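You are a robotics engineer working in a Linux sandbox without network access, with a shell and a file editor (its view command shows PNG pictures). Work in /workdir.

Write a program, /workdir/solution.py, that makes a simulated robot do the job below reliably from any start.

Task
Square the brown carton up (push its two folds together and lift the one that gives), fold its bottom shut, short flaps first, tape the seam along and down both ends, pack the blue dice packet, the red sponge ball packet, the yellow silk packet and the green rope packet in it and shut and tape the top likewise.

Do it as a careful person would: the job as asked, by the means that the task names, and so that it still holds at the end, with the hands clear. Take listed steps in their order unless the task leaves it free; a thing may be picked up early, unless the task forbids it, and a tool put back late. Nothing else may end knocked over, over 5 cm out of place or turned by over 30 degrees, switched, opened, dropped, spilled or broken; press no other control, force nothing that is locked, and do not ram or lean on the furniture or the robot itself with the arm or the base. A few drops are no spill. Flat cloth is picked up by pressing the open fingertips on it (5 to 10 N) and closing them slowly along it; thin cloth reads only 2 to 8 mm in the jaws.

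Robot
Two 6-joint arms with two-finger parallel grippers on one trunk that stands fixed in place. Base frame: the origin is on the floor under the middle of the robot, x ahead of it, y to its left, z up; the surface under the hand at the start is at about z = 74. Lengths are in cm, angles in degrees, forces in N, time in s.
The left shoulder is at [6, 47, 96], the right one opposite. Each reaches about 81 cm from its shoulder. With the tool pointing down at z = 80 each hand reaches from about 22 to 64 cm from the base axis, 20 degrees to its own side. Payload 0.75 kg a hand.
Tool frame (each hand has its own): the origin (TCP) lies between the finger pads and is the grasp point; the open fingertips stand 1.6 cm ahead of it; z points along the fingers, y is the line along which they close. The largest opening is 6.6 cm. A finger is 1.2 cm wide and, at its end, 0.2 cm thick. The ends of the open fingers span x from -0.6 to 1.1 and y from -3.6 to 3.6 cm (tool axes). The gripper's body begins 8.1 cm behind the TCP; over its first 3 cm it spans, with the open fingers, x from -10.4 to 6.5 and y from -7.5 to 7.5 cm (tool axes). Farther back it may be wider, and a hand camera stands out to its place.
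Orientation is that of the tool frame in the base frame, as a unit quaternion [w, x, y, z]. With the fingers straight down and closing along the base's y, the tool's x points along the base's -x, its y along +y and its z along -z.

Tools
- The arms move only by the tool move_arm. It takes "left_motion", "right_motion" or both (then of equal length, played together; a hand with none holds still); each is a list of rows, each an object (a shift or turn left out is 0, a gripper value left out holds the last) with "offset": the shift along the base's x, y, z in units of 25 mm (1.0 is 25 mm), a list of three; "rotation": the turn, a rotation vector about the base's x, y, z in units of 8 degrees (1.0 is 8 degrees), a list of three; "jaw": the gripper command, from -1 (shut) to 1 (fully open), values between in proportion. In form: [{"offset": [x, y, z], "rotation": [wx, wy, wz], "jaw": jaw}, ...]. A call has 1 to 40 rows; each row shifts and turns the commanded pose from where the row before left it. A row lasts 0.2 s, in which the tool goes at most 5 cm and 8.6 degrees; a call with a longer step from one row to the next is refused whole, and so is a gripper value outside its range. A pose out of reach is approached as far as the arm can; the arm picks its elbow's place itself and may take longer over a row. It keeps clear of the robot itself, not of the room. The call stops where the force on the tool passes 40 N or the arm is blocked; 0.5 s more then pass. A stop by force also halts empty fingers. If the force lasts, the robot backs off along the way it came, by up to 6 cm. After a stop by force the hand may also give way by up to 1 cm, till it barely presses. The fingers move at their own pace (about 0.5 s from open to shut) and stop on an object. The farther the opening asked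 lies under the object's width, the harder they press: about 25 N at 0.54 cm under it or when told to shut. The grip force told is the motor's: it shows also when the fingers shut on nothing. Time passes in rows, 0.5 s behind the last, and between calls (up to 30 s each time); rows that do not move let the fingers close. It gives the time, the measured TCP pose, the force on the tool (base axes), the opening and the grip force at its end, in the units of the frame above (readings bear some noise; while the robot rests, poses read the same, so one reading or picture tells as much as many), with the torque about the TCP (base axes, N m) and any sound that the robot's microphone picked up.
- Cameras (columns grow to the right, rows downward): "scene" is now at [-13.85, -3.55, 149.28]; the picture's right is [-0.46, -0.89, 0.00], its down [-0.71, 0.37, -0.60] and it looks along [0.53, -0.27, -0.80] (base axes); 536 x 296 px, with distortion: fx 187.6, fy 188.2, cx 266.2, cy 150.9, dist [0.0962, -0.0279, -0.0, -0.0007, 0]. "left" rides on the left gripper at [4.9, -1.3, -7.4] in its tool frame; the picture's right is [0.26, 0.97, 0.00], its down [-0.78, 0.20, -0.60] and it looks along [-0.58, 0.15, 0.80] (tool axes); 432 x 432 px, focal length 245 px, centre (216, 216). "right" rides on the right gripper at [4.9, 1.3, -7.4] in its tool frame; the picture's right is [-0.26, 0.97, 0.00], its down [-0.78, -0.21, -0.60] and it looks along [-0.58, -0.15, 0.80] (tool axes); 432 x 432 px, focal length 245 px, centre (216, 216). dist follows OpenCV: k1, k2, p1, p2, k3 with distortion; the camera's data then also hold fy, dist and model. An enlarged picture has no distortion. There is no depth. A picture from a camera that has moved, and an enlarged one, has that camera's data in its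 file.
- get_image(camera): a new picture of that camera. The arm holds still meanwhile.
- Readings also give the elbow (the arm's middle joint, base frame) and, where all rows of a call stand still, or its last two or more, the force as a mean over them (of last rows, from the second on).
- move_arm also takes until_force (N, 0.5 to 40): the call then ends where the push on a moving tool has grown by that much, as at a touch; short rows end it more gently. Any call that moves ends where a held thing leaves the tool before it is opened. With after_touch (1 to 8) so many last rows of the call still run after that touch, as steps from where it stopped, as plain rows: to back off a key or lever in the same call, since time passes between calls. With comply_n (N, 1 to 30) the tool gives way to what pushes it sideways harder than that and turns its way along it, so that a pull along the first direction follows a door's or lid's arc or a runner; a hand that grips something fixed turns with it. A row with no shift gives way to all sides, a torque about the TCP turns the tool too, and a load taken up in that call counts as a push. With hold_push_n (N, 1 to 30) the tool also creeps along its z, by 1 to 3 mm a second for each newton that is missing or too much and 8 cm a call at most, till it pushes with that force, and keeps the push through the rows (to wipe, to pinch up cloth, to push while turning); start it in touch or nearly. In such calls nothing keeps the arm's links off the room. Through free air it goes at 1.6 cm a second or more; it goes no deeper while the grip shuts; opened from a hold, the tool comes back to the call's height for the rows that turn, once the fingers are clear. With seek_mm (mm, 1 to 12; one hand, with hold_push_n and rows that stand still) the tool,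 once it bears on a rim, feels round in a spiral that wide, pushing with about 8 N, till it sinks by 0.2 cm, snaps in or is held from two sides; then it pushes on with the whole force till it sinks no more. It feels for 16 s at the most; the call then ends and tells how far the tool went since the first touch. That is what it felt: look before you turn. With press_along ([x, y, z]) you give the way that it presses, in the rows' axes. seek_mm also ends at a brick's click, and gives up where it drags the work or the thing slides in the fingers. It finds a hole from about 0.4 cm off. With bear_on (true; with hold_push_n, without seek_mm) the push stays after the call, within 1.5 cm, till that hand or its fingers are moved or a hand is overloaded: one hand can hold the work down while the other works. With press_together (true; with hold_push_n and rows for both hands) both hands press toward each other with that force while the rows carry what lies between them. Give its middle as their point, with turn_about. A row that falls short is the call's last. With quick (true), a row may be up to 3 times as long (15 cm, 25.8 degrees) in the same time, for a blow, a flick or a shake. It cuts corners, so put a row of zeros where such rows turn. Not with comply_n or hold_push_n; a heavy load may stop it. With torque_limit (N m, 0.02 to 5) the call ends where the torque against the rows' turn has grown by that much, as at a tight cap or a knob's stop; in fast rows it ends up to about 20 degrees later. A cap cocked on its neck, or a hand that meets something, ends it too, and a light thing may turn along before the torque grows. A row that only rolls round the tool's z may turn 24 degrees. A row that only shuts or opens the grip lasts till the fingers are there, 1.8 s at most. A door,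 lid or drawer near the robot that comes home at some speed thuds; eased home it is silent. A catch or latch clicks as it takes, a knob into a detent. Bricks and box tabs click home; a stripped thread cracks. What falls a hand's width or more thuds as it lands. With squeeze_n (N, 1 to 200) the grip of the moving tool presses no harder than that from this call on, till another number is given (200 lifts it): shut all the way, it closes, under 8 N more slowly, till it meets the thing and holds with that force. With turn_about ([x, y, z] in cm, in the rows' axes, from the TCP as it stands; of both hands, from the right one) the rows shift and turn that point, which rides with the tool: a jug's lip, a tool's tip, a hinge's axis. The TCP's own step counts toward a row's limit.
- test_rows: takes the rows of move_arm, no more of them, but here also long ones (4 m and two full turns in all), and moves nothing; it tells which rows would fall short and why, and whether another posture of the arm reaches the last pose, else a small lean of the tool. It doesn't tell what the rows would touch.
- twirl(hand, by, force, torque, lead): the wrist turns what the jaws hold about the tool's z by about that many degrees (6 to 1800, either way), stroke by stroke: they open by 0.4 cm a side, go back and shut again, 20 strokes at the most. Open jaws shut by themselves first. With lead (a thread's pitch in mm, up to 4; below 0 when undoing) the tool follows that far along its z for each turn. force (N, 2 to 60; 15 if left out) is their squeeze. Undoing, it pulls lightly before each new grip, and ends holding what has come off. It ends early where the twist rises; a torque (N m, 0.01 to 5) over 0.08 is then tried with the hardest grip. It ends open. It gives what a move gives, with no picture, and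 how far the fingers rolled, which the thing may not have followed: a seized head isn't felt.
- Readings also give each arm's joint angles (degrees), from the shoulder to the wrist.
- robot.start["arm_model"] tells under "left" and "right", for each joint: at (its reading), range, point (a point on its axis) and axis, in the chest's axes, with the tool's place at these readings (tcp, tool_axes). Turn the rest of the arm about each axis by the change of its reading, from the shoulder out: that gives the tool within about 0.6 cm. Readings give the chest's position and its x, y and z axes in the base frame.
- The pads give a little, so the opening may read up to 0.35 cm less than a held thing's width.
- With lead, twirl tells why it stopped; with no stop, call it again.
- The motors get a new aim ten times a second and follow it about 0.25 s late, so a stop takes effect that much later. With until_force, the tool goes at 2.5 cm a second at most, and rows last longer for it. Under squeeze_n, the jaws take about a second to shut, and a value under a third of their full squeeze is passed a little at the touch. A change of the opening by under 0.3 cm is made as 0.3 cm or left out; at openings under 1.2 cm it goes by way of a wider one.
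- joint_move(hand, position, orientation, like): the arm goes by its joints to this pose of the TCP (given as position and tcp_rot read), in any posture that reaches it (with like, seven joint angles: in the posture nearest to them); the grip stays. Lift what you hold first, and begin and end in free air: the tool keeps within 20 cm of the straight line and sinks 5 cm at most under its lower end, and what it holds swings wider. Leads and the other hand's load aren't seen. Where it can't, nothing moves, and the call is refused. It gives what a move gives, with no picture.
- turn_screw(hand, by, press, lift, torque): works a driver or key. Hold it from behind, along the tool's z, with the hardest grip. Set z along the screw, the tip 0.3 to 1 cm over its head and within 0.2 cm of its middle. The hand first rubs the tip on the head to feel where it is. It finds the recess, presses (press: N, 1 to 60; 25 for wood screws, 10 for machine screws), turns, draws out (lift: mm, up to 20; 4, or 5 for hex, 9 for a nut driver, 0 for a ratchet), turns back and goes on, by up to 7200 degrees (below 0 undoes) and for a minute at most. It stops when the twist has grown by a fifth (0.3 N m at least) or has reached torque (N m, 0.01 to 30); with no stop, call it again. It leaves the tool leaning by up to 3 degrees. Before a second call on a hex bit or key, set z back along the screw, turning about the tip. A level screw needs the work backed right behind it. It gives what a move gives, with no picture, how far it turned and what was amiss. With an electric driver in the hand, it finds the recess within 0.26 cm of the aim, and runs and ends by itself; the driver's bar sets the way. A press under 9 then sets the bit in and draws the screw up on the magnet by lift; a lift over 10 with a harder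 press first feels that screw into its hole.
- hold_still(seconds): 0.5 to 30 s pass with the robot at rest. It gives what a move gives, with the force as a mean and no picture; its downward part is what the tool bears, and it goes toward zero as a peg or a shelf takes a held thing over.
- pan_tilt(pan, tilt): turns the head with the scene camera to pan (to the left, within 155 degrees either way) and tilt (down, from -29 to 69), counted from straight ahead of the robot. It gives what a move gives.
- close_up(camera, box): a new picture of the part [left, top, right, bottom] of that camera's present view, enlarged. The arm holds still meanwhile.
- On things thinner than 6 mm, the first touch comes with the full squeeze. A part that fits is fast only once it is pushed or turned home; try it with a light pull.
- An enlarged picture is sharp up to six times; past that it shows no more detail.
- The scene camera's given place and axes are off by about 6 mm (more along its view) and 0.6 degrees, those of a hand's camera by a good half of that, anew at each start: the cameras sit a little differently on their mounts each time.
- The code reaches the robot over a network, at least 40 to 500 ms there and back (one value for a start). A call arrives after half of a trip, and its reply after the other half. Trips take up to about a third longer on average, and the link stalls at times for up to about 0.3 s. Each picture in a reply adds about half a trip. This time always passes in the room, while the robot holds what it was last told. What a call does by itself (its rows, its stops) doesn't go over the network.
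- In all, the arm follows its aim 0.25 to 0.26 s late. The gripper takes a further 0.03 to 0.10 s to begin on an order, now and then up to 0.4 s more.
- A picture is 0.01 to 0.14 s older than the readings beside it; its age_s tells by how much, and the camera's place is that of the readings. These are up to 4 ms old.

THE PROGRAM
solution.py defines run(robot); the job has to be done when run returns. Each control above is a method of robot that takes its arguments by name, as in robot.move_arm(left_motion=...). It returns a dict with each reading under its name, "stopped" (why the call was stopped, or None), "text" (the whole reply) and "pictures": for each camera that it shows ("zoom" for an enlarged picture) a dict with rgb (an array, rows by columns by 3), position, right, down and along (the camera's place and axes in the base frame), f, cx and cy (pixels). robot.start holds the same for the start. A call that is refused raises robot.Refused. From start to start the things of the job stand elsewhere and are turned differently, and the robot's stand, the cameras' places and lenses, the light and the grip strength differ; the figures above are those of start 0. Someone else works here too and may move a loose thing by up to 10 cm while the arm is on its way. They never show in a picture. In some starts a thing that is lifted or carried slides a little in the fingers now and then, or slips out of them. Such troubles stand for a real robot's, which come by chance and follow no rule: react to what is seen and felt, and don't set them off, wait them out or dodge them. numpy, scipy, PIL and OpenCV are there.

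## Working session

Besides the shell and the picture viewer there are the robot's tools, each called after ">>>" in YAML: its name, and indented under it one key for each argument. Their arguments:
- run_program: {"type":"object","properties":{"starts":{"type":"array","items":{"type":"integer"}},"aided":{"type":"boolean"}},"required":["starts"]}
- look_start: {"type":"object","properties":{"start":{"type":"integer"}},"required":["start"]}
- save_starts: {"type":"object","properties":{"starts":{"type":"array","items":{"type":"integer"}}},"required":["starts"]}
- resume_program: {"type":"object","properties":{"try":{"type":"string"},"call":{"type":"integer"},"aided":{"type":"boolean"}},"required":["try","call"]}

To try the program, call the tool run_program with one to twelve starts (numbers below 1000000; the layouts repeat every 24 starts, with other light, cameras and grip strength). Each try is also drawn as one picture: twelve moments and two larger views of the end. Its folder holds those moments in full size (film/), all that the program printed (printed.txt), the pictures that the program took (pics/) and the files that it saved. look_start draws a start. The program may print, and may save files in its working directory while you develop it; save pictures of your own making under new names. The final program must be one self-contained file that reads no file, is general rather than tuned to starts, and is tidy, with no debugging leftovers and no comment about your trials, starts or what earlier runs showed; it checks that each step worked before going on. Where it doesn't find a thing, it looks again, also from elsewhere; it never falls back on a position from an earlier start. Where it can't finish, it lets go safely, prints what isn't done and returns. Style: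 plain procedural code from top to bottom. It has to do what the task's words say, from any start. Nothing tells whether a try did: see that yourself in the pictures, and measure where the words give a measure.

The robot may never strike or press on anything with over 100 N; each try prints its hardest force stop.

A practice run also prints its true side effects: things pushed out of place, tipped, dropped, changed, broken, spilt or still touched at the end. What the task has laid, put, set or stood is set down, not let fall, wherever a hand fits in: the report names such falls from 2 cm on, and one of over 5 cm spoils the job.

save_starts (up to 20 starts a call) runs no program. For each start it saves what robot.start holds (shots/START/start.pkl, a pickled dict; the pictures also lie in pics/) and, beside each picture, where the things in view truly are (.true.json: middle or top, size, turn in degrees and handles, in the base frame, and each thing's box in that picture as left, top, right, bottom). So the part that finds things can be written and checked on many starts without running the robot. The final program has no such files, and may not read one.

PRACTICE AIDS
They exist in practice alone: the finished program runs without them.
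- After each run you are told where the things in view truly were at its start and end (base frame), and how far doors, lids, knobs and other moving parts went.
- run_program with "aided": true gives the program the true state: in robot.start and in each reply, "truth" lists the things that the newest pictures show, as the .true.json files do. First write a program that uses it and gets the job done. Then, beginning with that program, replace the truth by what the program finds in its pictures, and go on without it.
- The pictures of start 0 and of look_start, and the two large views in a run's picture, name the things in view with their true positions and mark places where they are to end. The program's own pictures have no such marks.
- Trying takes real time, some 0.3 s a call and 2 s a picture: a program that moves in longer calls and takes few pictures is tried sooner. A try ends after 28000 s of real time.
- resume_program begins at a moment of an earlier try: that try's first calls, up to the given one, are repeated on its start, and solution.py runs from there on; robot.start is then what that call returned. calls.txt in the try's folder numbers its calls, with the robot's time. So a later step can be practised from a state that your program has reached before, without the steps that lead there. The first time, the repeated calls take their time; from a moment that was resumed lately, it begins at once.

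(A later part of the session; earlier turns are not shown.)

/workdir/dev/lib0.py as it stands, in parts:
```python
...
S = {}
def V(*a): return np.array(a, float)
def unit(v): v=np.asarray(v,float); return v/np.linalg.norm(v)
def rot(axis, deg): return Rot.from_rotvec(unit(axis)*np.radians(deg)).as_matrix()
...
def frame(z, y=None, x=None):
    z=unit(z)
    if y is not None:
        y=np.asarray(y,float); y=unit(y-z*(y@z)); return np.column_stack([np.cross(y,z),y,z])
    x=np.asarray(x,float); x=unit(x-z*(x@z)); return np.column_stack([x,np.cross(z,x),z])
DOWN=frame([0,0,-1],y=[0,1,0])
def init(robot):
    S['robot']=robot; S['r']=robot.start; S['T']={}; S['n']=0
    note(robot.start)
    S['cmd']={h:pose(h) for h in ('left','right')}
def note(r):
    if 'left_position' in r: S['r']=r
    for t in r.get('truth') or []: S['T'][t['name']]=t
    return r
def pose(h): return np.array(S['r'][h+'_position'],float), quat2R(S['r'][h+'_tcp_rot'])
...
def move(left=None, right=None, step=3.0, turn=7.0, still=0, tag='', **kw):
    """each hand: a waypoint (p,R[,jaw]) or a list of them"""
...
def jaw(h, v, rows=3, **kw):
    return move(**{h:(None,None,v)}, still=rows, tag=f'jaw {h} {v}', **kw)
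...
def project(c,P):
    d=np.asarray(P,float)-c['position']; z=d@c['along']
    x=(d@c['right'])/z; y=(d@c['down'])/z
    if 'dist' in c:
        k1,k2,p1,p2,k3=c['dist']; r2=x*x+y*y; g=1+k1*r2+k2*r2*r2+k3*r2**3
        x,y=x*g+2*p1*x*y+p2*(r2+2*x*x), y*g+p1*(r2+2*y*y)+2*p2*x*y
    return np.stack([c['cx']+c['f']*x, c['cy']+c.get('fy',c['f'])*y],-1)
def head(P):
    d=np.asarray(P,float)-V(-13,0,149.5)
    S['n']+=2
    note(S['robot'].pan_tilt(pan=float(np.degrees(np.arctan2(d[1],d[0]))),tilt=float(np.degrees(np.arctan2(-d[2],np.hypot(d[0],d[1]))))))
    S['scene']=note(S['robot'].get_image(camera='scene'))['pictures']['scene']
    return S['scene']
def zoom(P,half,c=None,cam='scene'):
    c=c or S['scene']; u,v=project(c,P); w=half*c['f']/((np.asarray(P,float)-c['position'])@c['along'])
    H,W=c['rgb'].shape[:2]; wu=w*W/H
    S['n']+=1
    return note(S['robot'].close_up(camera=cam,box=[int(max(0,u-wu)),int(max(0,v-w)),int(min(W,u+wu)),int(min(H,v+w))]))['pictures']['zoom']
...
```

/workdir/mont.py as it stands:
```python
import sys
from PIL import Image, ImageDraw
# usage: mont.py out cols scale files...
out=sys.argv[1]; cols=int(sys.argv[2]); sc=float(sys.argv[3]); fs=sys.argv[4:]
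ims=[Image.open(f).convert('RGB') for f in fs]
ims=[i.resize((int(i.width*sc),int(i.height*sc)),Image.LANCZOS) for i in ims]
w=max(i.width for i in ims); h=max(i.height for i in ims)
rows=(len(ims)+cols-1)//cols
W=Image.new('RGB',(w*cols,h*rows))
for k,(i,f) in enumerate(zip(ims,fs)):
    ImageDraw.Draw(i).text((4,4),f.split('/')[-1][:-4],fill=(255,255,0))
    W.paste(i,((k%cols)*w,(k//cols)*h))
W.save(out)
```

>>> run_program:
  starts: [21]
  aided: true

```text
start 21: the program ran to its end; ended at 26 s after 26 calls; force stops 0; side effects: none; picture: runs/004_start21/film.png
truly, at the start (base frame, cm): brown carton middle [37.4, -4.2, 74.2], turned -88.0 degrees; blue dice packet middle [34.2, 18.6, 76.0], turned -86.0 degrees; brown carton inside top [33.0, -4.3, 81.8], turned -88.0 degrees; red sponge ball packet middle [40.6, 24.2, 76.5], turned -91.0 degrees; yellow silk packet middle [47.3, 19.4, 75.8], turned -87.0 degrees; green rope packet middle [53.5, 23.5, 76.3], turned -92.0 degrees; brown carton left bottom flap middle [28.8, -1.0, 74.8], turned to 0.0 degrees (shut 90.0, open 0.0); brown carton front bottom flap middle [28.5, -4.5, 74.2], turned to 0.0 degrees (shut 90.0, open 0.0); stock tray middle [43.7, 21.3, 74.6], turned -89.0 degrees; brown carton left wall middle [37.3, -0.7, 74.8], turned to 2.0 degrees (shut 90.0, open 0.0); brown carton back bottom flap middle [29.1, -19.5, 75.1], turned to 0.0 degrees (shut 90.0, open 0.0); brown carton back wall middle [38.0, -19.2, 75.1], turned to 178.0 degrees (shut 90.0, open 0.0); brown carton left top flap middle [45.8, -0.4, 74.8], turned to 0.0 degrees (shut 90.0, open 0.0); brown carton front top flap middle [46.3, -3.9, 74.2], turned to 0.0 degrees (shut 90.0, open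 0.0); brown carton back top flap middle [46.8, -18.8, 75.1], turned to 0.0 degrees (shut 90.0, open 0.0); red tape gun middle [44.3, -37.6, 76.9], turned 12.0 degrees
truly, at the end (base frame, cm): brown carton middle [37.4, -4.2, 74.2], turned -88.0 degrees; blue dice packet middle [34.2, 18.6, 76.0], turned -86.0 degrees; brown carton inside top [33.0, -4.3, 81.8], turned -88.0 degrees; red sponge ball packet middle [40.6, 24.2, 76.5], turned -91.0 degrees; yellow silk packet middle [47.3, 19.4, 75.8], turned -87.0 degrees; green rope packet middle [53.5, 23.5, 76.3], turned -92.0 degrees; red tape gun middle [44.3, -37.6, 76.9], turned 12.0 degrees; brown carton right bottom flap middle [29.6, -23.0, 74.4], turned to -0.0 degrees (shut 90.0, open 0.0); brown carton right wall middle [38.1, -22.7, 74.4], turned to 2.0 degrees (shut 90.0, open 0.0); brown carton back bottom flap middle [29.1, -19.5, 75.1], turned to 0.0 degrees (shut 90.0, open 0.0); brown carton back wall middle [38.0, -19.2, 75.1], turned to 178.0 degrees (shut 90.0, open 0.0); brown carton right top flap middle [46.6, -22.4, 74.4], turned to -0.0 degrees (shut 90.0, open 0.0); brown carton back top flap middle [46.8, -18.8, 75.1], turned to 0.0 degrees (shut 90.0, open 0.0); brown carton front bottom flap middle [28.5, -4.5, 74.2], turned to 0.0 degrees (shut 90.0, open 0.0); stock tray middle [43.7, 21.3, 74.6], turned -89.0 degrees; brown carton left bottom flap middle [28.8, -1.0, 74.8], turned to 0.0 degrees (shut 90.0, open 0.0)
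truly, parts that move: brown carton left bottom flap turns from 90 (shut) to 0 (open) degrees: 0 at the start, 0 to 0 on the way, 0 at the end; brown carton front bottom flap turns from 90 (shut) to 0 (open) degrees: 0 at the start, 0 to 0 on the way, 0 at the end; brown carton left wall turns from 90 (shut) to 0 (open) degrees: 2 at the start, 2 to 2 on the way, 2 at the end; brown carton back bottom flap turns from 90 (shut) to 0 (open) degrees: 0 at the start, 0 to 0 on the way, 0 at the end; brown carton back wall turns from 90 (shut) to 0 (open) degrees: 178 at the start, 178 to 178 on the way, 178 at the end; brown carton left top flap turns from 90 (shut) to 0 (open) degrees: 0 at the start, 0 to 0 on the way, 0 at the end; brown carton front top flap turns from 90 (shut) to 0 (open) degrees: 0 at the start, 0 to 0 on the way, 0 at the end; brown carton back top flap turns from 90 (shut) to 0 (open) degrees: 0 at the start, 0 to 0 on the way, 0 at the end
6.61
[2]  t=4.5 | l p[ 30.35  34.95 108.16] e[ 0.35 -0.05  0.16] a0.2 F[ 8.4 -4.   3. ] g6.61 | r p[ 39.58 -37.89  99.05] e[-0.72 -0.29  0.15] a0.7 F[-9.  -2.5 -2.3] g6.61
[3]  t=5.6 | l p[ 30.34  34.96 108.16] e[ 0.34 -0.04  0.16] a0.2 F[ 7.7 -4.6  2.5] g6.61 | r p[ 40.   -37.7   94.52] e[-0.3  -0.1   0.62] a0.6 F[1.7 0.1 4. ] g6.61
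[6]  t=6.8 | l p[ 30.32  34.95 108.14] e[ 0.32 -0.05  0.14] a0.2 F[ 7.5 -3.9  2.1] g6.61 | r p[ 40.09 -37.61  98.42] e[-0.21 -0.01 -0.48] a1.2 F[ 1.4  0.9 -5.2] g6.61
[7]  t=8.2 | l p[ 30.3   34.96 108.13] e[ 0.3  -0.04  0.13] a0.2 F[ 6.  -3.   1.9] g6.61 | r p[ 49.56 -37.63  93.99] e[-0.74 -0.03  0.09] a1.2 F[-7.1 -2.   0.1] g6.61
[8]  t=9.2 | l p[ 30.29  34.96 108.13] e[ 0.29 -0.04  0.13] a0.2 F[ 6.1 -3.3  2.9] g6.61 | r p[ 49.92 -37.59  89.55] e[-0.38  0.01  0.65] a0.9 F[1.3 0.8 4.4] g6.61
[11]  t=10.4 | l p[ 30.28  34.97 108.13] e[ 0.28 -0.03  0.13] a0.2 F[ 6.5 -4.1  1.7] g6.61 | r p[ 49.46 -37.84  93.  ] e[-0.84 -0.24 -0.9 ] a1.5 F[ 1.4 -0.2 -7.2] g6.61
[12]  t=12.9 | l p[ 30.26  34.99 108.12] e[ 0.26 -0.01  0.12] a0.2 F[ 5.3 -2.1  1.5] g6.61 | r p[ 47.79 -23.82  92.01] e[-0.51 -0.22  0.11] a0.8 F[-9.  -8.2 -0.6] g6.61
[13]  t=13.9 | l p[ 30.25  34.99 108.12] e[ 0.25 -0.01  0.12] a0.2 F[ 4.3 -2.1  0.8] g6.61 | r p[ 48.14 -23.57  87.41] e[-0.16  0.03  0.51] a0.8 F[0.1 1.2 4.2] g6.61
[16]  t=15.0 | l p[ 30.24  35.   108.12] e[0.24 0.   0.12] a0.2 F[ 4.8 -2.5  1.3] g6.61 | r p[ 48.   -23.78  90.77] e[-0.3  -0.18 -1.13] a2.0 F[ 1.8  1.  -5.9] g6.61
[17]  t=19.4 | l p[ 30.21  35.01 108.12] e[0.21 0.01 0.12] a0.2 F[ 3.9 -2.6  0.1] g6.61 | r p[ 47.89 -51.11  91.18] e[-0.41  0.49  0.28] a1.7 F[-7.9  3.6  0.4] g6.61
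[18]  t=20.4 | l p[ 30.19  35.03 108.12] e[0.19 0.03 0.12] a0.2 F[ 3.4 -1.9  0.1] g6.61 | r p[ 48.11 -51.3   86.57] e[-0.19  0.3   0.67] a1.5 F[ 1.  -1.1  3.8] g6.61
[21]  t=21.5 | l p[ 30.19  35.03 108.13] e[0.19 0.03 0.13] a0.2 F[ 3.7 -2.4  0.2] g6.61 | r p[ 47.72 -51.28  90.21] e[-0.58  0.32 -0.69] a2.8 F[ 1.2  0.3 -6.8] g6.61
[22]  t=24.1 | l p[ 30.18  35.04 108.13] e[0.18 0.04 0.13] a0.2 F[ 3.2 -1.9  0.4] g6.61 | r p[ 30.06 -37.82  94.21] e[-0.24 -0.22  0.31] a0.8 F[ 3.9  1.3 -3.5] g6.61
[23]  t=25.1 | l p[ 30.17  35.04 108.13] e[0.17 0.04 0.13] a0.2 F[ 3.9 -2.2 -0.1] g6.61 | r p[ 30.17 -37.57  89.55] e[-0.13  0.03  0.65] a0.8 F[ 0.5 -0.9  4.9] g6.61
[26]  t=26.3 | l p[ 30.17  35.04 108.14] e[0.17 0.04 0.14] a0.2 F[ 3.6 -0.9  1.5] g6.61 | r p[ 29.91 -37.71  93.81] e[-0.39 -0.11 -0.09] a0.5 F[ 0.9 -0.6 -7. ] g6.61
```

```bash
cd /workdir; python3 mont.py view/a.png 4 1 $(ls runs/004_start21/pics/*.png | grep -v 000_)
```

```text
(no output)
```

View /workdir/view/a.png

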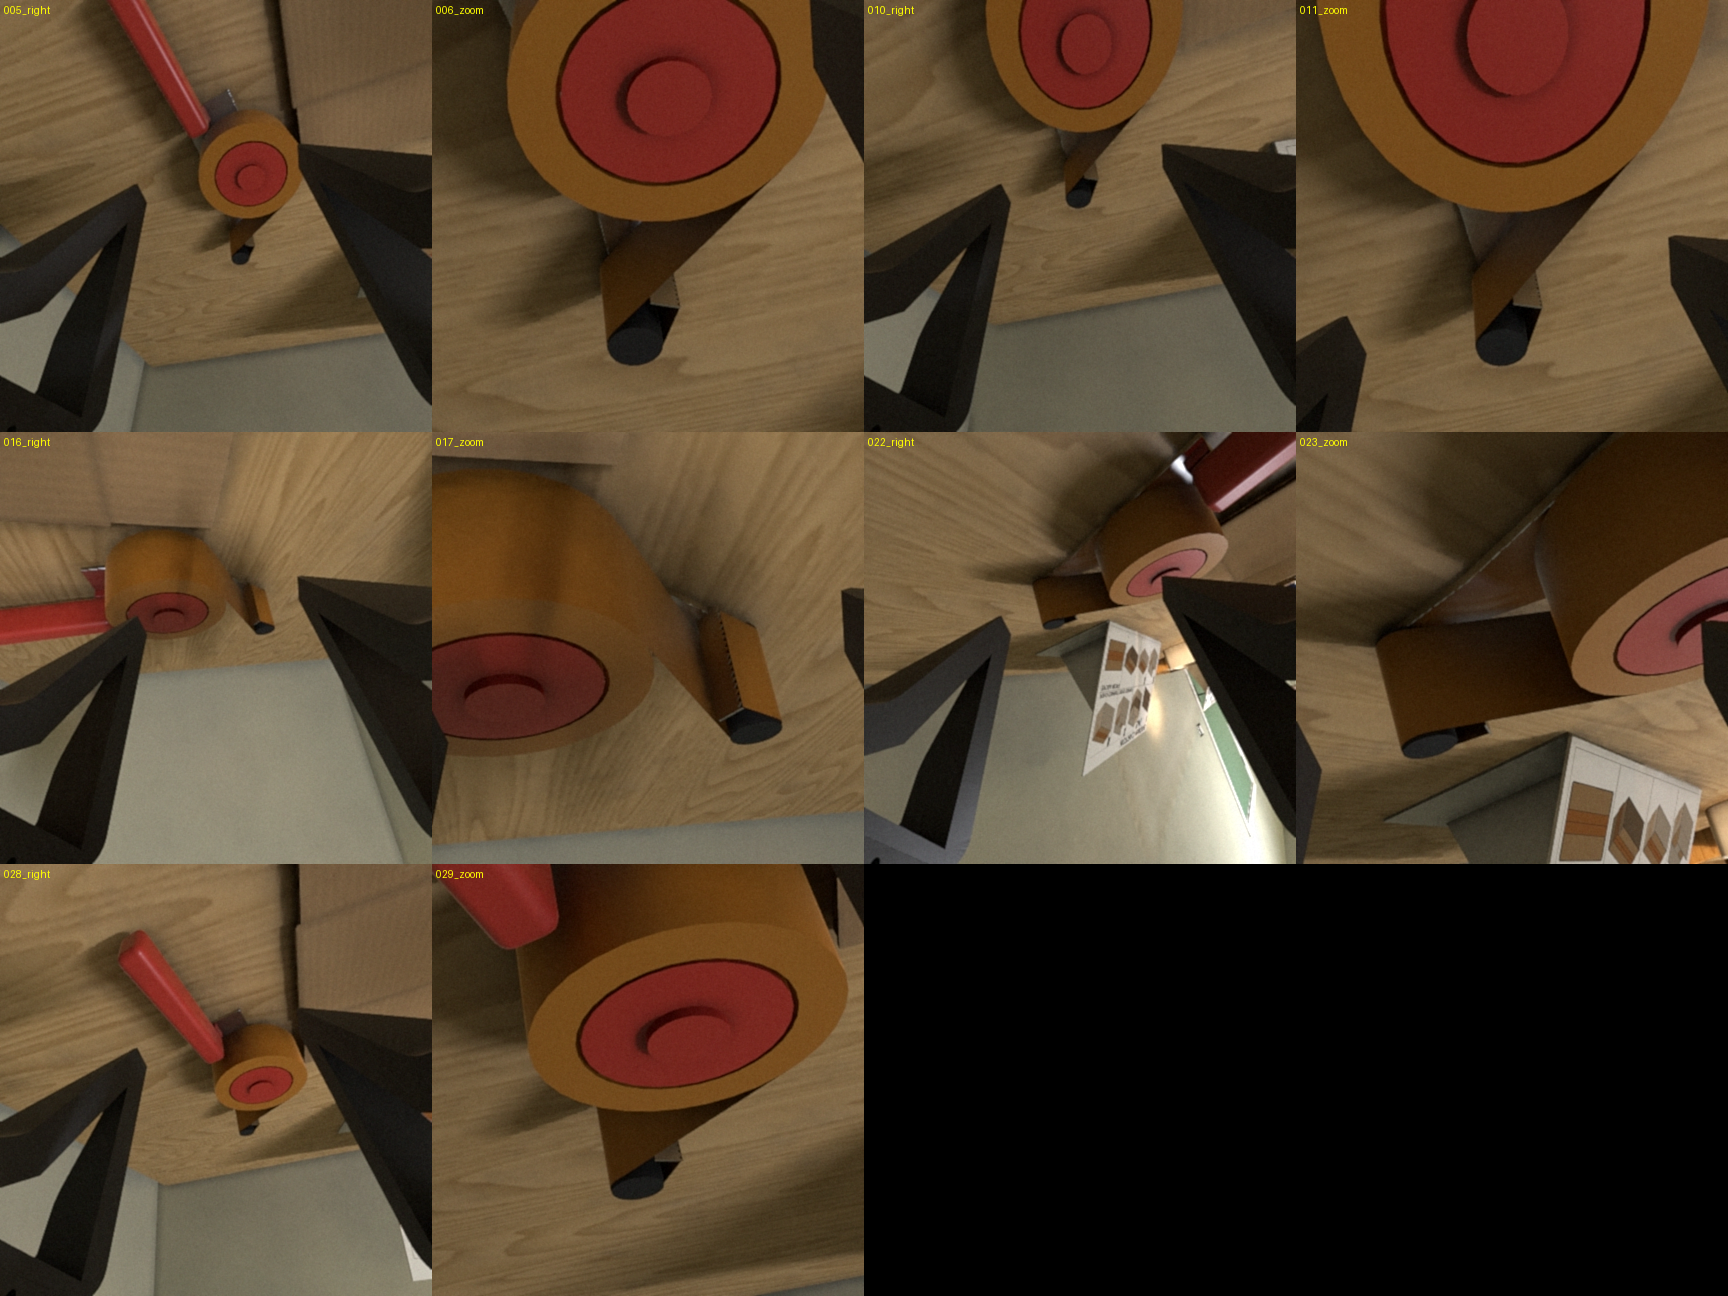

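```bash
cd /workdir; cat > dev/viz.py <<'EOF'
import sys; sys.path.insert(0,'/workdir/dev')
from lib0 import *
import cv2
from PIL import Image
def load(path):
    path=path.replace('.png','').replace('.json','')
    c=json.load(open(path+'.json'))
    for k in ('position','right','down','along'): c[k]=np.array(c[k])
    c['rgb']=np.array(Image.open(path+'.png').convert('RGB')); return c
def ortho(c,O,U,W,ur,wr,res=30,grid=1):
    us=np.arange(ur[0],ur[1],1/res); ws=np.arange(wr[1],wr[0],-1/res)
    P=np.asarray(O)+us[None,:,None]*np.asarray(U)+ws[:,None,None]*np.asarray(W)
    uv=project(c,P).astype(np.float32)
    im=cv2.remap(c['rgb'],uv[...,0]-.5,uv[...,1]-.5,cv2.INTER_CUBIC)
    if grid:
        o=im.copy()
        for u in range(int(np.ceil(ur[0])),int(ur[1])+1):
            if u%grid==0:
                x=int((u-ur[0])*res); cv2.line(o,(x,0),(x,im.shape[0]),(0,255,255),1)
                cv2.putText(im,str(u),(x+2,12),0,.4,(255,255,0),1)
        for w in range(int(np.ceil(wr[0])),int(wr[1])+1):
            if w%grid==0:
                y=int((wr[1]-w)*res); cv2.line(o,(0,y),(im.shape[1],y),(0,255,255),1)
                cv2.putText(im,str(w),(2,y-2),0,.4,(255,255,0),1)
        im=cv2.addWeighted(im,.8,o,.2,0)
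    return im
def save(im,p='/workdir/view/a.png'): Image.fromarray(im).save(p)
EOF
python3 -c "
import sys; sys.path.insert(0,'dev')
from viz import *
R=rot([0,0,1],3); 
c=load('runs/003_start1/pics/009_zoom')
a=ortho(c,[54.1,-47.1,79.4],R[:,0],R[:,1],(-17,17),(-8,8),45)
b=ortho(c,[54.1,-47.1,78.0],R[:,0],R[:,1],(-17,17),(-8,8),45)
R=rot([0,0,1],12); c=load('runs/004_start21/pics/005_right')
d=ortho(c,[44.3,-37.6,79.4],R[:,0],R[:,1],(-17,17),(-8,8),45)
save(np.vstack([a,d]))
"
```

```text
(no output)
```

View /workdir/view/a.png

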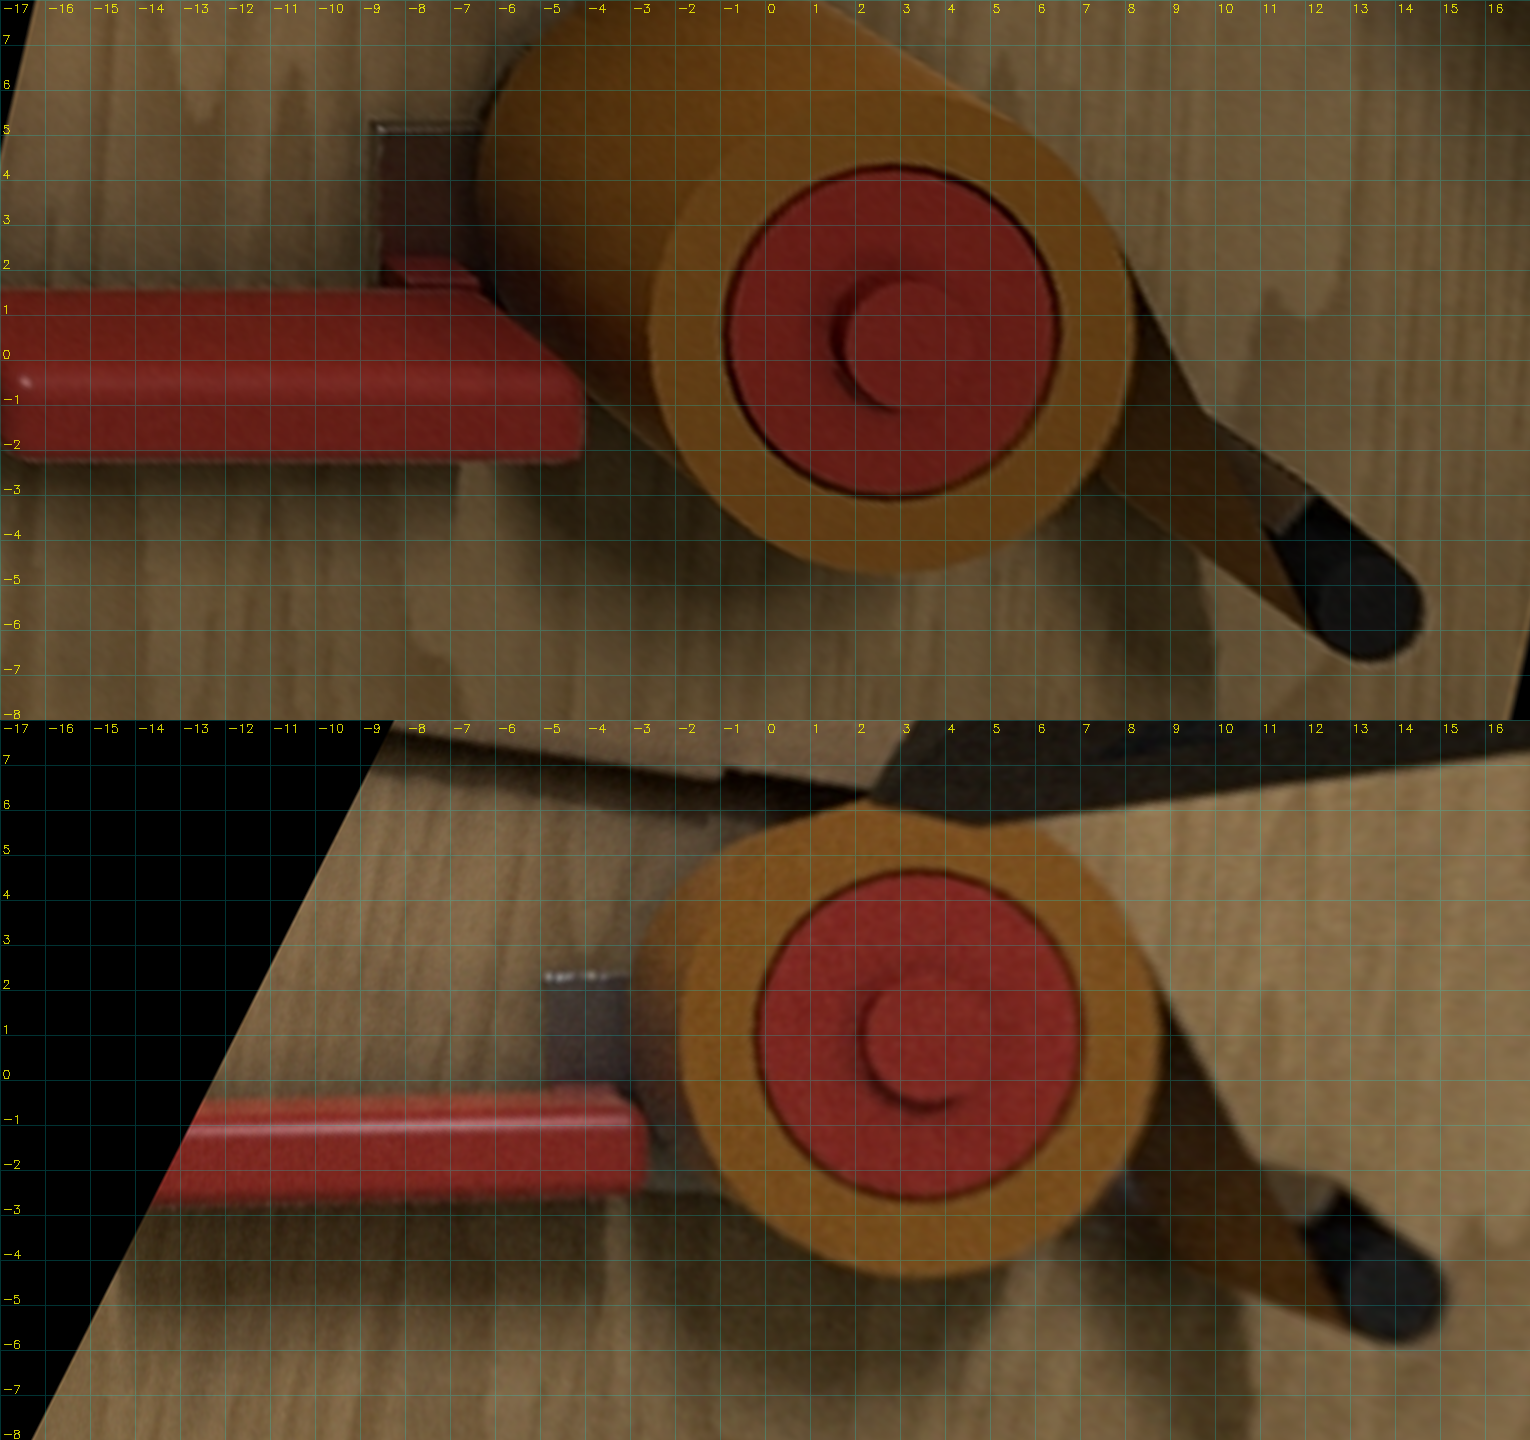

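```bash
cd /workdir; cat > dev/e2.py <<'EOF'
def run(robot):
    init(robot)
    move(left=([30,35,108],DOWN), right=([36,-25,104],DOWN))
    P=V(35,-15,108)
    cam=V(-13,0,149.5); d=unit(P-cam); up=unit(V(0,0,1)-d*d[2]); lf=np.cross(up,d)
    # side view: tool y along the sight line, tool z to the left
    R=frame(lf,y=d)
    if R[2,0]>0: R=frame(lf,y=-d)
    move(right=(P,R)); c=head(P-lf*8); zoom(P-lf*9,13); print(pose('right'))
    R2=frame(lf,x=-d)
    move(right=(P,R2)); zoom(P-lf*9,13); print(pose('right'))
    jaw('right',-1); zoom(P-lf*4,7)
    move(right=(P,R)); zoom(P-lf*4,7); print(pose('right'))
EOF
cat dev/lib0.py dev/e2.py > solution.py
```

```text
(no output)
```

>>> run_program:
  starts: [21]

```text
start 21: the program ran to its end; ended at 15 s after 11 calls; force stops 0; side effects: none; picture: runs/005_start21/film.png
truly, at the start (base frame, cm): brown carton middle [37.4, -4.2, 74.2], turned -88.0 degrees; blue dice packet middle [34.2, 18.6, 76.0], turned -86.0 degrees; brown carton inside top [33.0, -4.3, 81.8], turned -88.0 degrees; red sponge ball packet middle [40.6, 24.2, 76.5], turned -91.0 degrees; yellow silk packet middle [47.3, 19.4, 75.8], turned -87.0 degrees; green rope packet middle [53.5, 23.5, 76.3], turned -92.0 degrees; brown carton left bottom flap middle [28.8, -1.0, 74.8], turned to 0.0 degrees (shut 90.0, open 0.0); brown carton front bottom flap middle [28.5, -4.5, 74.2], turned to 0.0 degrees (shut 90.0, open 0.0); stock tray middle [43.7, 21.3, 74.6], turned -89.0 degrees; brown carton left wall middle [37.3, -0.7, 74.8], turned to 2.0 degrees (shut 90.0, open 0.0); brown carton back bottom flap middle [29.1, -19.5, 75.1], turned to 0.0 degrees (shut 90.0, open 0.0); brown carton back wall middle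 [38.0, -19.2, 75.1], turned to 178.0 degrees (shut 90.0, open 0.0); brown carton left top flap middle [45.8, -0.4, 74.8], turned to 0.0 degrees (shut 90.0, open 0.0); brown carton front top flap middle [46.3, -3.9, 74.2], turned to 0.0 degrees (shut 90.0, open 0.0); brown carton back top flap middle [46.8, -18.8, 75.1], turned to 0.0 degrees (shut 90.0, open 0.0); red tape gun middle [44.3, -37.6, 76.9], turned 12.0 degrees
truly, at the end (base frame, cm): brown carton middle [37.4, -4.2, 74.2], turned -88.0 degrees; blue dice packet middle [34.2, 18.6, 76.0], turned -86.0 degrees; brown carton inside top [33.0, -4.3, 81.8], turned -88.0 degrees; red sponge ball packet middle [40.6, 24.2, 76.5], turned -91.0 degrees; yellow silk packet middle [47.3, 19.4, 75.8], turned -87.0 degrees; green rope packet middle [53.5, 23.5, 76.3], turned -92.0 degrees; brown carton back wall middle [38.0, -19.2, 75.1], turned to 178.0 degrees (shut 90.0, open 0.0); brown carton back bottom flap middle [29.1, -19.5, 75.1], turned to 0.0 degrees (shut 90.0, open 0.0); brown carton back top flap middle [46.8, -18.8, 75.1], turned to 0.0 degrees (shut 90.0, open 0.0); brown carton front bottom flap middle [28.5, -4.5, 74.2], turned to 0.0 degrees (shut 90.0, open 0.0); brown carton left wall middle [37.3, -0.7, 74.8], turned to 2.0 degrees (shut 90.0, open 0.0); brown carton left bottom flap middle [28.8, -1.0, 74.8], turned to 0.0 degrees (shut 90.0, open 0.0); brown carton front top flap middle [46.3, -3.9, 74.2], turned to 0.0 degrees (shut 90.0, open 0.0); brown carton left top flap middle [45.8, -0.4, 74.8], turned to 0.0 degrees (shut 90.0, open 0.0); stock tray middle [43.7, 21.3, 74.6], turned -89.0 degrees; red tape gun middle [44.3, -37.6, 76.9], turned 12.0 degrees
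truly, parts that move: brown carton left bottom flap turns from 90 (shut) to 0 (open) degrees: 0 at the start, 0 to 0 on the way, 0 at the end; brown carton front bottom flap turns from 90 (shut) to 0 (open) degrees: 0 at the start, 0 to 0 on the way, 0 at the end; brown carton left wall turns from 90 (shut) to 0 (open) degrees: 2 at the start, 2 to 2 on the way, 2 at the end; brown carton back bottom flap turns from 90 (shut) to 0 (open) degrees: 0 at the start, 0 to 0 on the way, 0 at the end; brown carton back wall turns from 90 (shut) to 0 (open) degrees: 178 at the start, 178 to 178 on the way, 178 at the end; brown carton left top flap turns from 90 (shut) to 0 (open) degrees: 0 at the start, 0 to 0 on the way, 0 at the end; brown carton front top flap turns from 90 (shut) to 0 (open) degrees: 0 at the start, 0 to 0 on the way, 0 at the end; brown carton back top flap turns from 90 (shut) to 0 (open) degrees: 0 at the start, 0 to 0 on the way, 0 at the end
[1]  t=2.0 | l p[ 30.45  34.81 108.25] e[ 0.45 -0.19  0.25] a0.4 F[ 7.2 -3.9  3.2] g6.61 | r p[ 35.9  -24.89 103.72] e[-0.1   0.11 -0.28] a0.5 F[9.8 7.6 3. ] g6.61
[2]  t=5.5 | l p[ 30.34  34.87 108.23] e[ 0.34 -0.13  0.23] a0.3 F[ 6.4 -3.5  1.7] g6.61 | r p[ 35.07 -15.19 108.47] e[ 0.07 -0.19  0.47] a0.5 F[ 1.5 -0.2  4.9] g6.61
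(array([ 35.06, -15.17, 108.49]), array([[-0.61, -0.73,  0.3 ],
       [ 0.2 ,  0.22,  0.95],
       [-0.77,  0.64,  0.01]]))
[6]  t=10.1 | l p[ 30.3   34.9  108.21] e[ 0.3  -0.1   0.21] a0.2 F[ 5.5 -3.2  1.4] g6.61 | r p[ 35.08 -14.95 107.81] e[ 0.08  0.05 -0.19] a1.7 F[ 5.6  2.7 -6.4] g6.61
(array([ 35.08, -14.95, 107.81]), array([[-0.72,  0.62,  0.32],
       [ 0.25, -0.19,  0.95],
       [ 0.65,  0.76, -0.02]]))
[8] jaw right -1 t=12.0 | l p[ 30.28  34.92 108.21] e[ 0.28 -0.08  0.21] a0.1 F[ 4.5 -2.4  0.5] g6.61 | r p[ 35.07 -14.95 107.83] e[ 0.07  0.05 -0.17] a1.7 F[ 5.7  2.6 -4.4] g0.0
[10]  t=15.2 | l p[ 30.26  34.94 108.21] e[ 0.26 -0.06  0.21] a0.1 F[ 4.3 -1.5  0.6] g6.61 | r p[ 34.81 -15.02 108.21] e[-0.19 -0.02  0.21] a1.3 F[-6.8 -2.2  0.9] g0.0
(array([ 34.81, -15.02, 108.21]), array([[-0.62, -0.73,  0.29],
       [ 0.2 ,  0.22,  0.96],
       [-0.76,  0.65,  0.01]]))
```

```bash
cd /workdir; ls runs/005_start21/pics/; python3 -c "
import sys,glob; sys.path.insert(0,'dev')
from viz import *
fs=sorted(glob.glob('runs/005_start21/pics/*zoom.png'))
Ra=np.array([[-0.61,-0.73,0.3],[0.2,0.22,0.95],[-0.77,0.64,0.01]]); pa=V(35.06,-15.17,108.49)
Rb=np.array([[-0.72,0.62,0.32],[0.25,-0.19,0.95],[0.65,0.76,-0.02]]); pb=V(35.08,-14.95,107.81)
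a=ortho(load(fs[0]),pa,-Ra[:,2],-Ra[:,0],(-3,27),(-12,12),27)
b=ortho(load(fs[1]),pb,-Rb[:,2],Rb[:,1],(-3,27),(-12,12),27)
c=ortho(load(fs[2]),pb,-Rb[:,2],Rb[:,1],(-3,12),(-6,6),54)
d=ortho(load(fs[3]),pa,-Ra[:,2],-Ra[:,0],(-3,12),(-6,6),54)
save(np.vstack([np.hstack([a,b]),np.hstack([d,c])]))
"
```

```text
000_left.json
000_left.png
000_right.json
000_right.png
000_scene.json
000_scene.png
005_scene.json
005_scene.png
006_zoom.json
006_zoom.png
008_zoom.json
008_zoom.png
011_zoom.json
011_zoom.png
013_zoom.json
013_zoom.png
```

View /workdir/view/a.png

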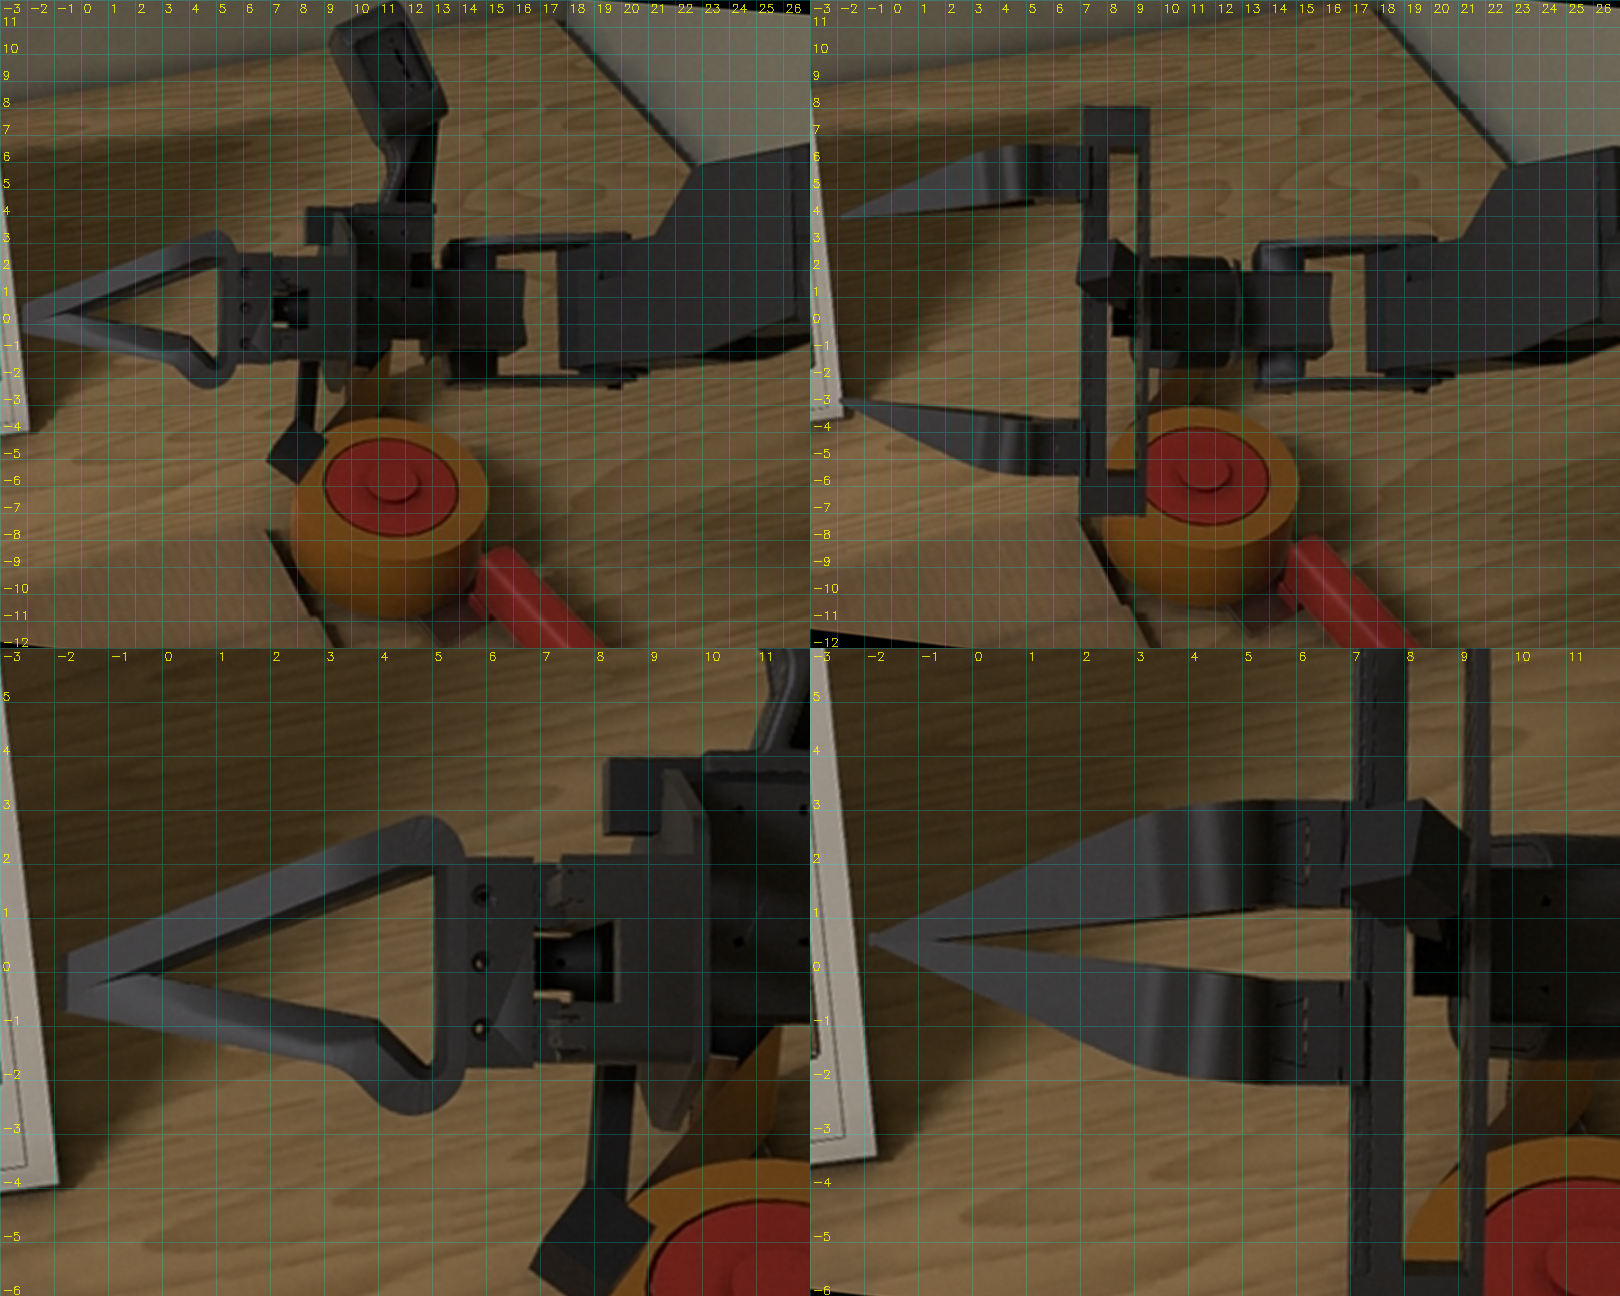

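```bash
cd /workdir; cat >> dev/lib0.py <<'EOF'
Z=V(0,0,1)
def tipat(tip,R,off=(0,0,1.6)): return np.asarray(tip,float)-R@np.asarray(off,float)
def tilted(d,deg,roll=0):
    """fingers lean deg from straight down toward the level direction d; the mount (-x) is on d's side"""
    d=unit(d); z=-Z*np.cos(np.radians(deg))+d*np.sin(np.radians(deg))
    R=frame(z,y=np.cross(Z,d))
    return R@rot([0,0,1],roll) if roll else R
def ang():
    o=[]
    for n,t in sorted(S['T'].items()):
        if 'now' in t: o.append(''.join(w[0] for w in n.split()[2:])+f"={t['now']:.0f}")
    c=S['T'].get('brown carton')
    print('     A',' '.join(o), *( [c['centre'],c['yaw'],c['tilt']] if c else []))
EOF
cat > dev/e3.py <<'EOF'
def run(robot):
    init(robot)
    c=S['T']['brown carton']; C=V(*c['centre']); C[2]=74
    u=rot(Z,c['yaw'])[:,0]
    FL=C-11*u; FR=C+26*u; H=C+11*u
    RL=tilted(u,40); RR=tilted(-u,25)
    pl=tipat(FL-1.5*u,RL); pr=tipat(FR+1.8*u,RR)
    move(left=(pl+Z*12,RL),right=(pr+Z*12,RR))
    move(left=(pl+Z*2.5,RL),right=(pr+Z*2.5,RR))
    head(C+7*u); zoom(C+7*u,16)
    move(left=(pl+Z*-0.2,RL),right=(pr+Z*-0.2,RR),step=1)
    zoom(FL,6); zoom(FR,6)
    move(left=(pl+u*1.0-Z*.2,RL),right=(pr-u*3.0-Z*.2,RR),step=.5)
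    zoom(C+7*u,16); ang()
    for a in (8,16,30,50,70,90,100):
        t=H+14*(u*np.cos(np.radians(a))+Z*np.sin(np.radians(a)))+0.0*u
        move(right=(tipat(t-Z*.5,RR),RR),step=1,tag=str(a))
        zoom(C+7*u+Z*5,18); ang()
    move(right=(tipat(t+6*u,RR),RR),step=1,tag='release')
    zoom(C+7*u+Z*5,18); ang()
    robot.hold_still(seconds=10)
    zoom(C+7*u+Z*5,18); ang()
EOF
cat dev/lib0.py dev/e3.py > solution.py
```

```text
(no output)
```

>>> run_program:
  starts: [21]
  aided: true

```text
start 21: the program ran to its end; ended at 32 s after 28 calls; force stops 3, the hardest at 40 N; side effects: post carton right is still touched; post carton left is still touched; post carton left bottom is still touched; post tray is still touched; picture: runs/006_start21/film.png
truly, at the start (base frame, cm): brown carton middle [37.4, -4.2, 74.2], turned -88.0 degrees; blue dice packet middle [34.2, 18.6, 76.0], turned -86.0 degrees; brown carton inside top [33.0, -4.3, 81.8], turned -88.0 degrees; red sponge ball packet middle [40.6, 24.2, 76.5], turned -91.0 degrees; yellow silk packet middle [47.3, 19.4, 75.8], turned -87.0 degrees; green rope packet middle [53.5, 23.5, 76.3], turned -92.0 degrees; brown carton left bottom flap middle [28.8, -1.0, 74.8], turned to 0.0 degrees (shut 90.0, open 0.0); brown carton front bottom flap middle [28.5, -4.5, 74.2], turned to 0.0 degrees (shut 90.0, open 0.0); stock tray middle [43.7, 21.3, 74.6], turned -89.0 degrees; brown carton left wall middle [37.3, -0.7, 74.8], turned to 2.0 degrees (shut 90.0, open 0.0); brown carton back bottom flap middle [29.1, -19.5, 75.1], turned to 0.0 degrees (shut 90.0, open 0.0); brown carton back wall middle [38.0, -19.2, 75.1], turned to 178.0 degrees (shut 90.0, open 0.0);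 brown carton left top flap middle [45.8, -0.4, 74.8], turned to 0.0 degrees (shut 90.0, open 0.0); brown carton front top flap middle [46.3, -3.9, 74.2], turned to 0.0 degrees (shut 90.0, open 0.0); brown carton back top flap middle [46.8, -18.8, 75.1], turned to 0.0 degrees (shut 90.0, open 0.0); red tape gun middle [44.3, -37.6, 76.9], turned 12.0 degrees
truly, at the end (base frame, cm): brown carton middle [37.9, -3.0, 74.3], turned -93.0 degrees; blue dice packet middle [34.3, 18.8, 76.0], turned -86.0 degrees; red sponge ball packet middle [40.7, 24.4, 76.5], turned -91.0 degrees; yellow silk packet middle [47.4, 19.5, 75.8], turned -87.0 degrees; green rope packet middle [53.5, 23.6, 76.3], turned -92.0 degrees; brown carton left wall middle [38.4, 5.6, 81.6], turned to 70.5 degrees (shut 90.0, open 0.0); brown carton right wall middle [37.0, -16.7, 81.4], turned to 70.5 degrees (shut 90.0, open 0.0); brown carton left bottom flap middle [29.9, 6.1, 81.6], turned to 1.1 degrees (shut 90.0, open 0.0); brown carton right top flap middle [45.5, -17.2, 81.4], turned to -0.0 degrees (shut 90.0, open 0.0); brown carton back wall middle [37.5, -8.0, 88.7], turned to 109.5 degrees (shut 90.0, open 0.0); brown carton left top flap middle [46.9, 5.1, 81.7], turned to 0.0 degrees (shut 90.0, open 0.0); stock tray middle [43.8, 21.4, 74.6], turned -89.0 degrees; brown carton back top flap middle [46.4, -8.6, 88.8], turned to 0.0 degrees (shut 90.0, open 0.0); brown carton right bottom flap middle [28.6, -16.2, 81.3], turned to -0.0 degrees (shut 90.0, open 0.0); brown carton front bottom flap middle [29.0, -2.4, 74.3], turned to 0.9 degrees (shut 90.0, open 0.0); brown carton back bottom flap middle [28.7, -7.5, 88.7], turned to 0.0 degrees (shut 90.0, open 0.0)
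truly, parts that move: brown carton left bottom flap turns from 90 (shut) to 0 (open) degrees: 0 at the start, 0 to 1.1 on the way, 1.1 at the end; brown carton front bottom flap turns from 90 (shut) to 0 (open) degrees: 0 at the start, 0 to 0.9 on the way, 0.9 at the end; brown carton left wall turns from 90 (shut) to 0 (open) degrees: 2 at the start, 2 to 89.3 on the way, 70.5 at the end; brown carton back bottom flap turns from 90 (shut) to 0 (open) degrees: 0 at the start, 0 to 0 on the way, 0 at the end; brown carton back wall turns from 90 (shut) to 0 (open) degrees: 178 at the start, 90.7 to 178 on the way, 109.5 at the end; brown carton left top flap turns from 90 (shut) to 0 (open) degrees: 0 at the start, 0 to 0 on the way, 0 at the end; brown carton front top flap turns from 90 (shut) to 0 (open) degrees: 0 at the start, 0 to 0.1 on the way, 0.1 at the end; brown carton back top flap turns from 90 (shut) to 0 (open) degrees: 0 at the start, 0 to 0 on the way, 0 at the end
.2  1. ] g6.58 | r p[ 38.24 -30.34  77.99] e[-0.04 -1.02 -0.82] a1.5 F[-0.4 -3.6 -8. ] g6.61
     >> stops so far: 2, the hardest at 40 N
     A bbf=0 btf=0 bw=178 fbf=0 ftf=0 lbf=0 ltf=0 lw=2 [37.1, -3.7, 74.7] -91.0 3
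[15] 30 t=13.6 | l p[37.44  9.3  76.25] e[ 0.36  0.31 -0.02] a0.8 F[0.1 3.3 1.8] g6.58 | r p[ 38.45 -29.75  81.08] e[ 0.22 -1.76 -0.87] a1.8 F[-1.  -8.1 -8.1] g6.61
     >> stops so far: 2, the hardest at 40 N
     A bbf=0 btf=0 bw=178 fbf=0 ftf=0 lbf=0 ltf=0 lw=2 [37.4, -3.4, 75.6] -91.0 8
[17] 50 t=15.2 | l p[37.91  9.79 76.22] e[ 0.83  0.8  -0.05] a1.6 F[1.3 6.8 5.7] g6.61 | r p[ 39.35 -28.56  84.47] e[ 1.23 -3.7  -1.2 ] a2.3 F[  0.  -19.1  -3.7] g6.61
     >> stops so far: 2, the hardest at 40 N
     A bbf=0 btf=0 bw=178 fbf=0 ftf=0 lbf=0 ltf=0 lw=2 rbf=-0 [38.0, -2.7, 76.6] -91.0 13
[19] 70 t=16.8 | l p[38.24 10.13 76.23] e[ 1.16  1.14 -0.04] a2.0 F[2.1 7.5 4.4] g6.61 | r p[ 39.56 -22.95  88.2 ] e[ 1.59 -2.3   0.09] a2.0 F[ -2.  -12.1   8.6] g6.61
     >> stops so far: 2, the hardest at 40 N
     A bbf=0 btf=0 bw=123 fbf=0 ftf=0 lbf=0 ltf=0 lw=57 rbf=-0 rtf=-0 rw=57 [38.1, -2.9, 74.2] -92.0 0
[21] 90 t=18.5 | l p[38.24 10.15 76.24] e[ 1.16  1.16 -0.03] a2.0 F[1.8 7.7 5.1] g6.61 | r p[ 39.67 -16.97  90.66] e[ 1.86 -1.1   1.71] a3.7 F[ 0.  -9.1 18.3] g6.53
     >> stops so far: 2, the hardest at 40 N
     A bbf=0 btf=0 bw=97 fbf=0 ftf=0 lbf=1 ltf=0 lw=83 rbf=-0 rtf=-0 rw=83 [38.1, -3.0, 74.3] -92.0 1
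[23] 100 t=20.1 | l p[38.29 10.19 76.25] e[ 1.21  1.2  -0.02] a1.9 F[ 1.  -0.6  1.3] g6.61 | r p[ 39.76 -15.45  90.84] e[0. 0. 0.] a0.0 F[-0.7 -0.9  2.8] g6.61 STOP stopped in row 3 (right hand): the force on the tool passed its limit at 40 N (the readings are from after the stop); the commanded pose is now the measured one
     >> stops so far: 3, the hardest at 40 N / stopped in row 3 (right hand): the force on the tool passed its limit at 40 N (the readings are from after the stop); the commanded pose is now the measured one
     A bbf=0 btf=0 bw=91 fbf=0 ftf=0 lbf=1 ltf=0 lw=89 rbf=-0 rtf=-0 rw=89 [38.1, -3.1, 74.3] -92.0 1
[25] release t=21.7 | l p[38.28 10.2  76.25] e[ 1.2   1.21 -0.02] a1.9 F[ 1.6 -0.2  0.2] g6.61 | r p[ 39.08 -19.85  89.9 ] e[ 1.15 -0.41  0.66] a2.4 F[8.6 0.1 6.8] g6.55
     >> stops so far: 3, the hardest at 40 N
     A bbf=0 btf=0 bw=109 fbf=1 ftf=0 lbf=1 ltf=0 lw=71 rbf=-0 rtf=-0 rw=71 [38.0, -3.0, 74.3] -93.0 1
     A bbf=0 btf=0 bw=110 fbf=1 ftf=0 lbf=1 ltf=0 lw=70 rbf=-0 rtf=-0 rw=70 [37.9, -3.0, 74.3] -93.0 0
```

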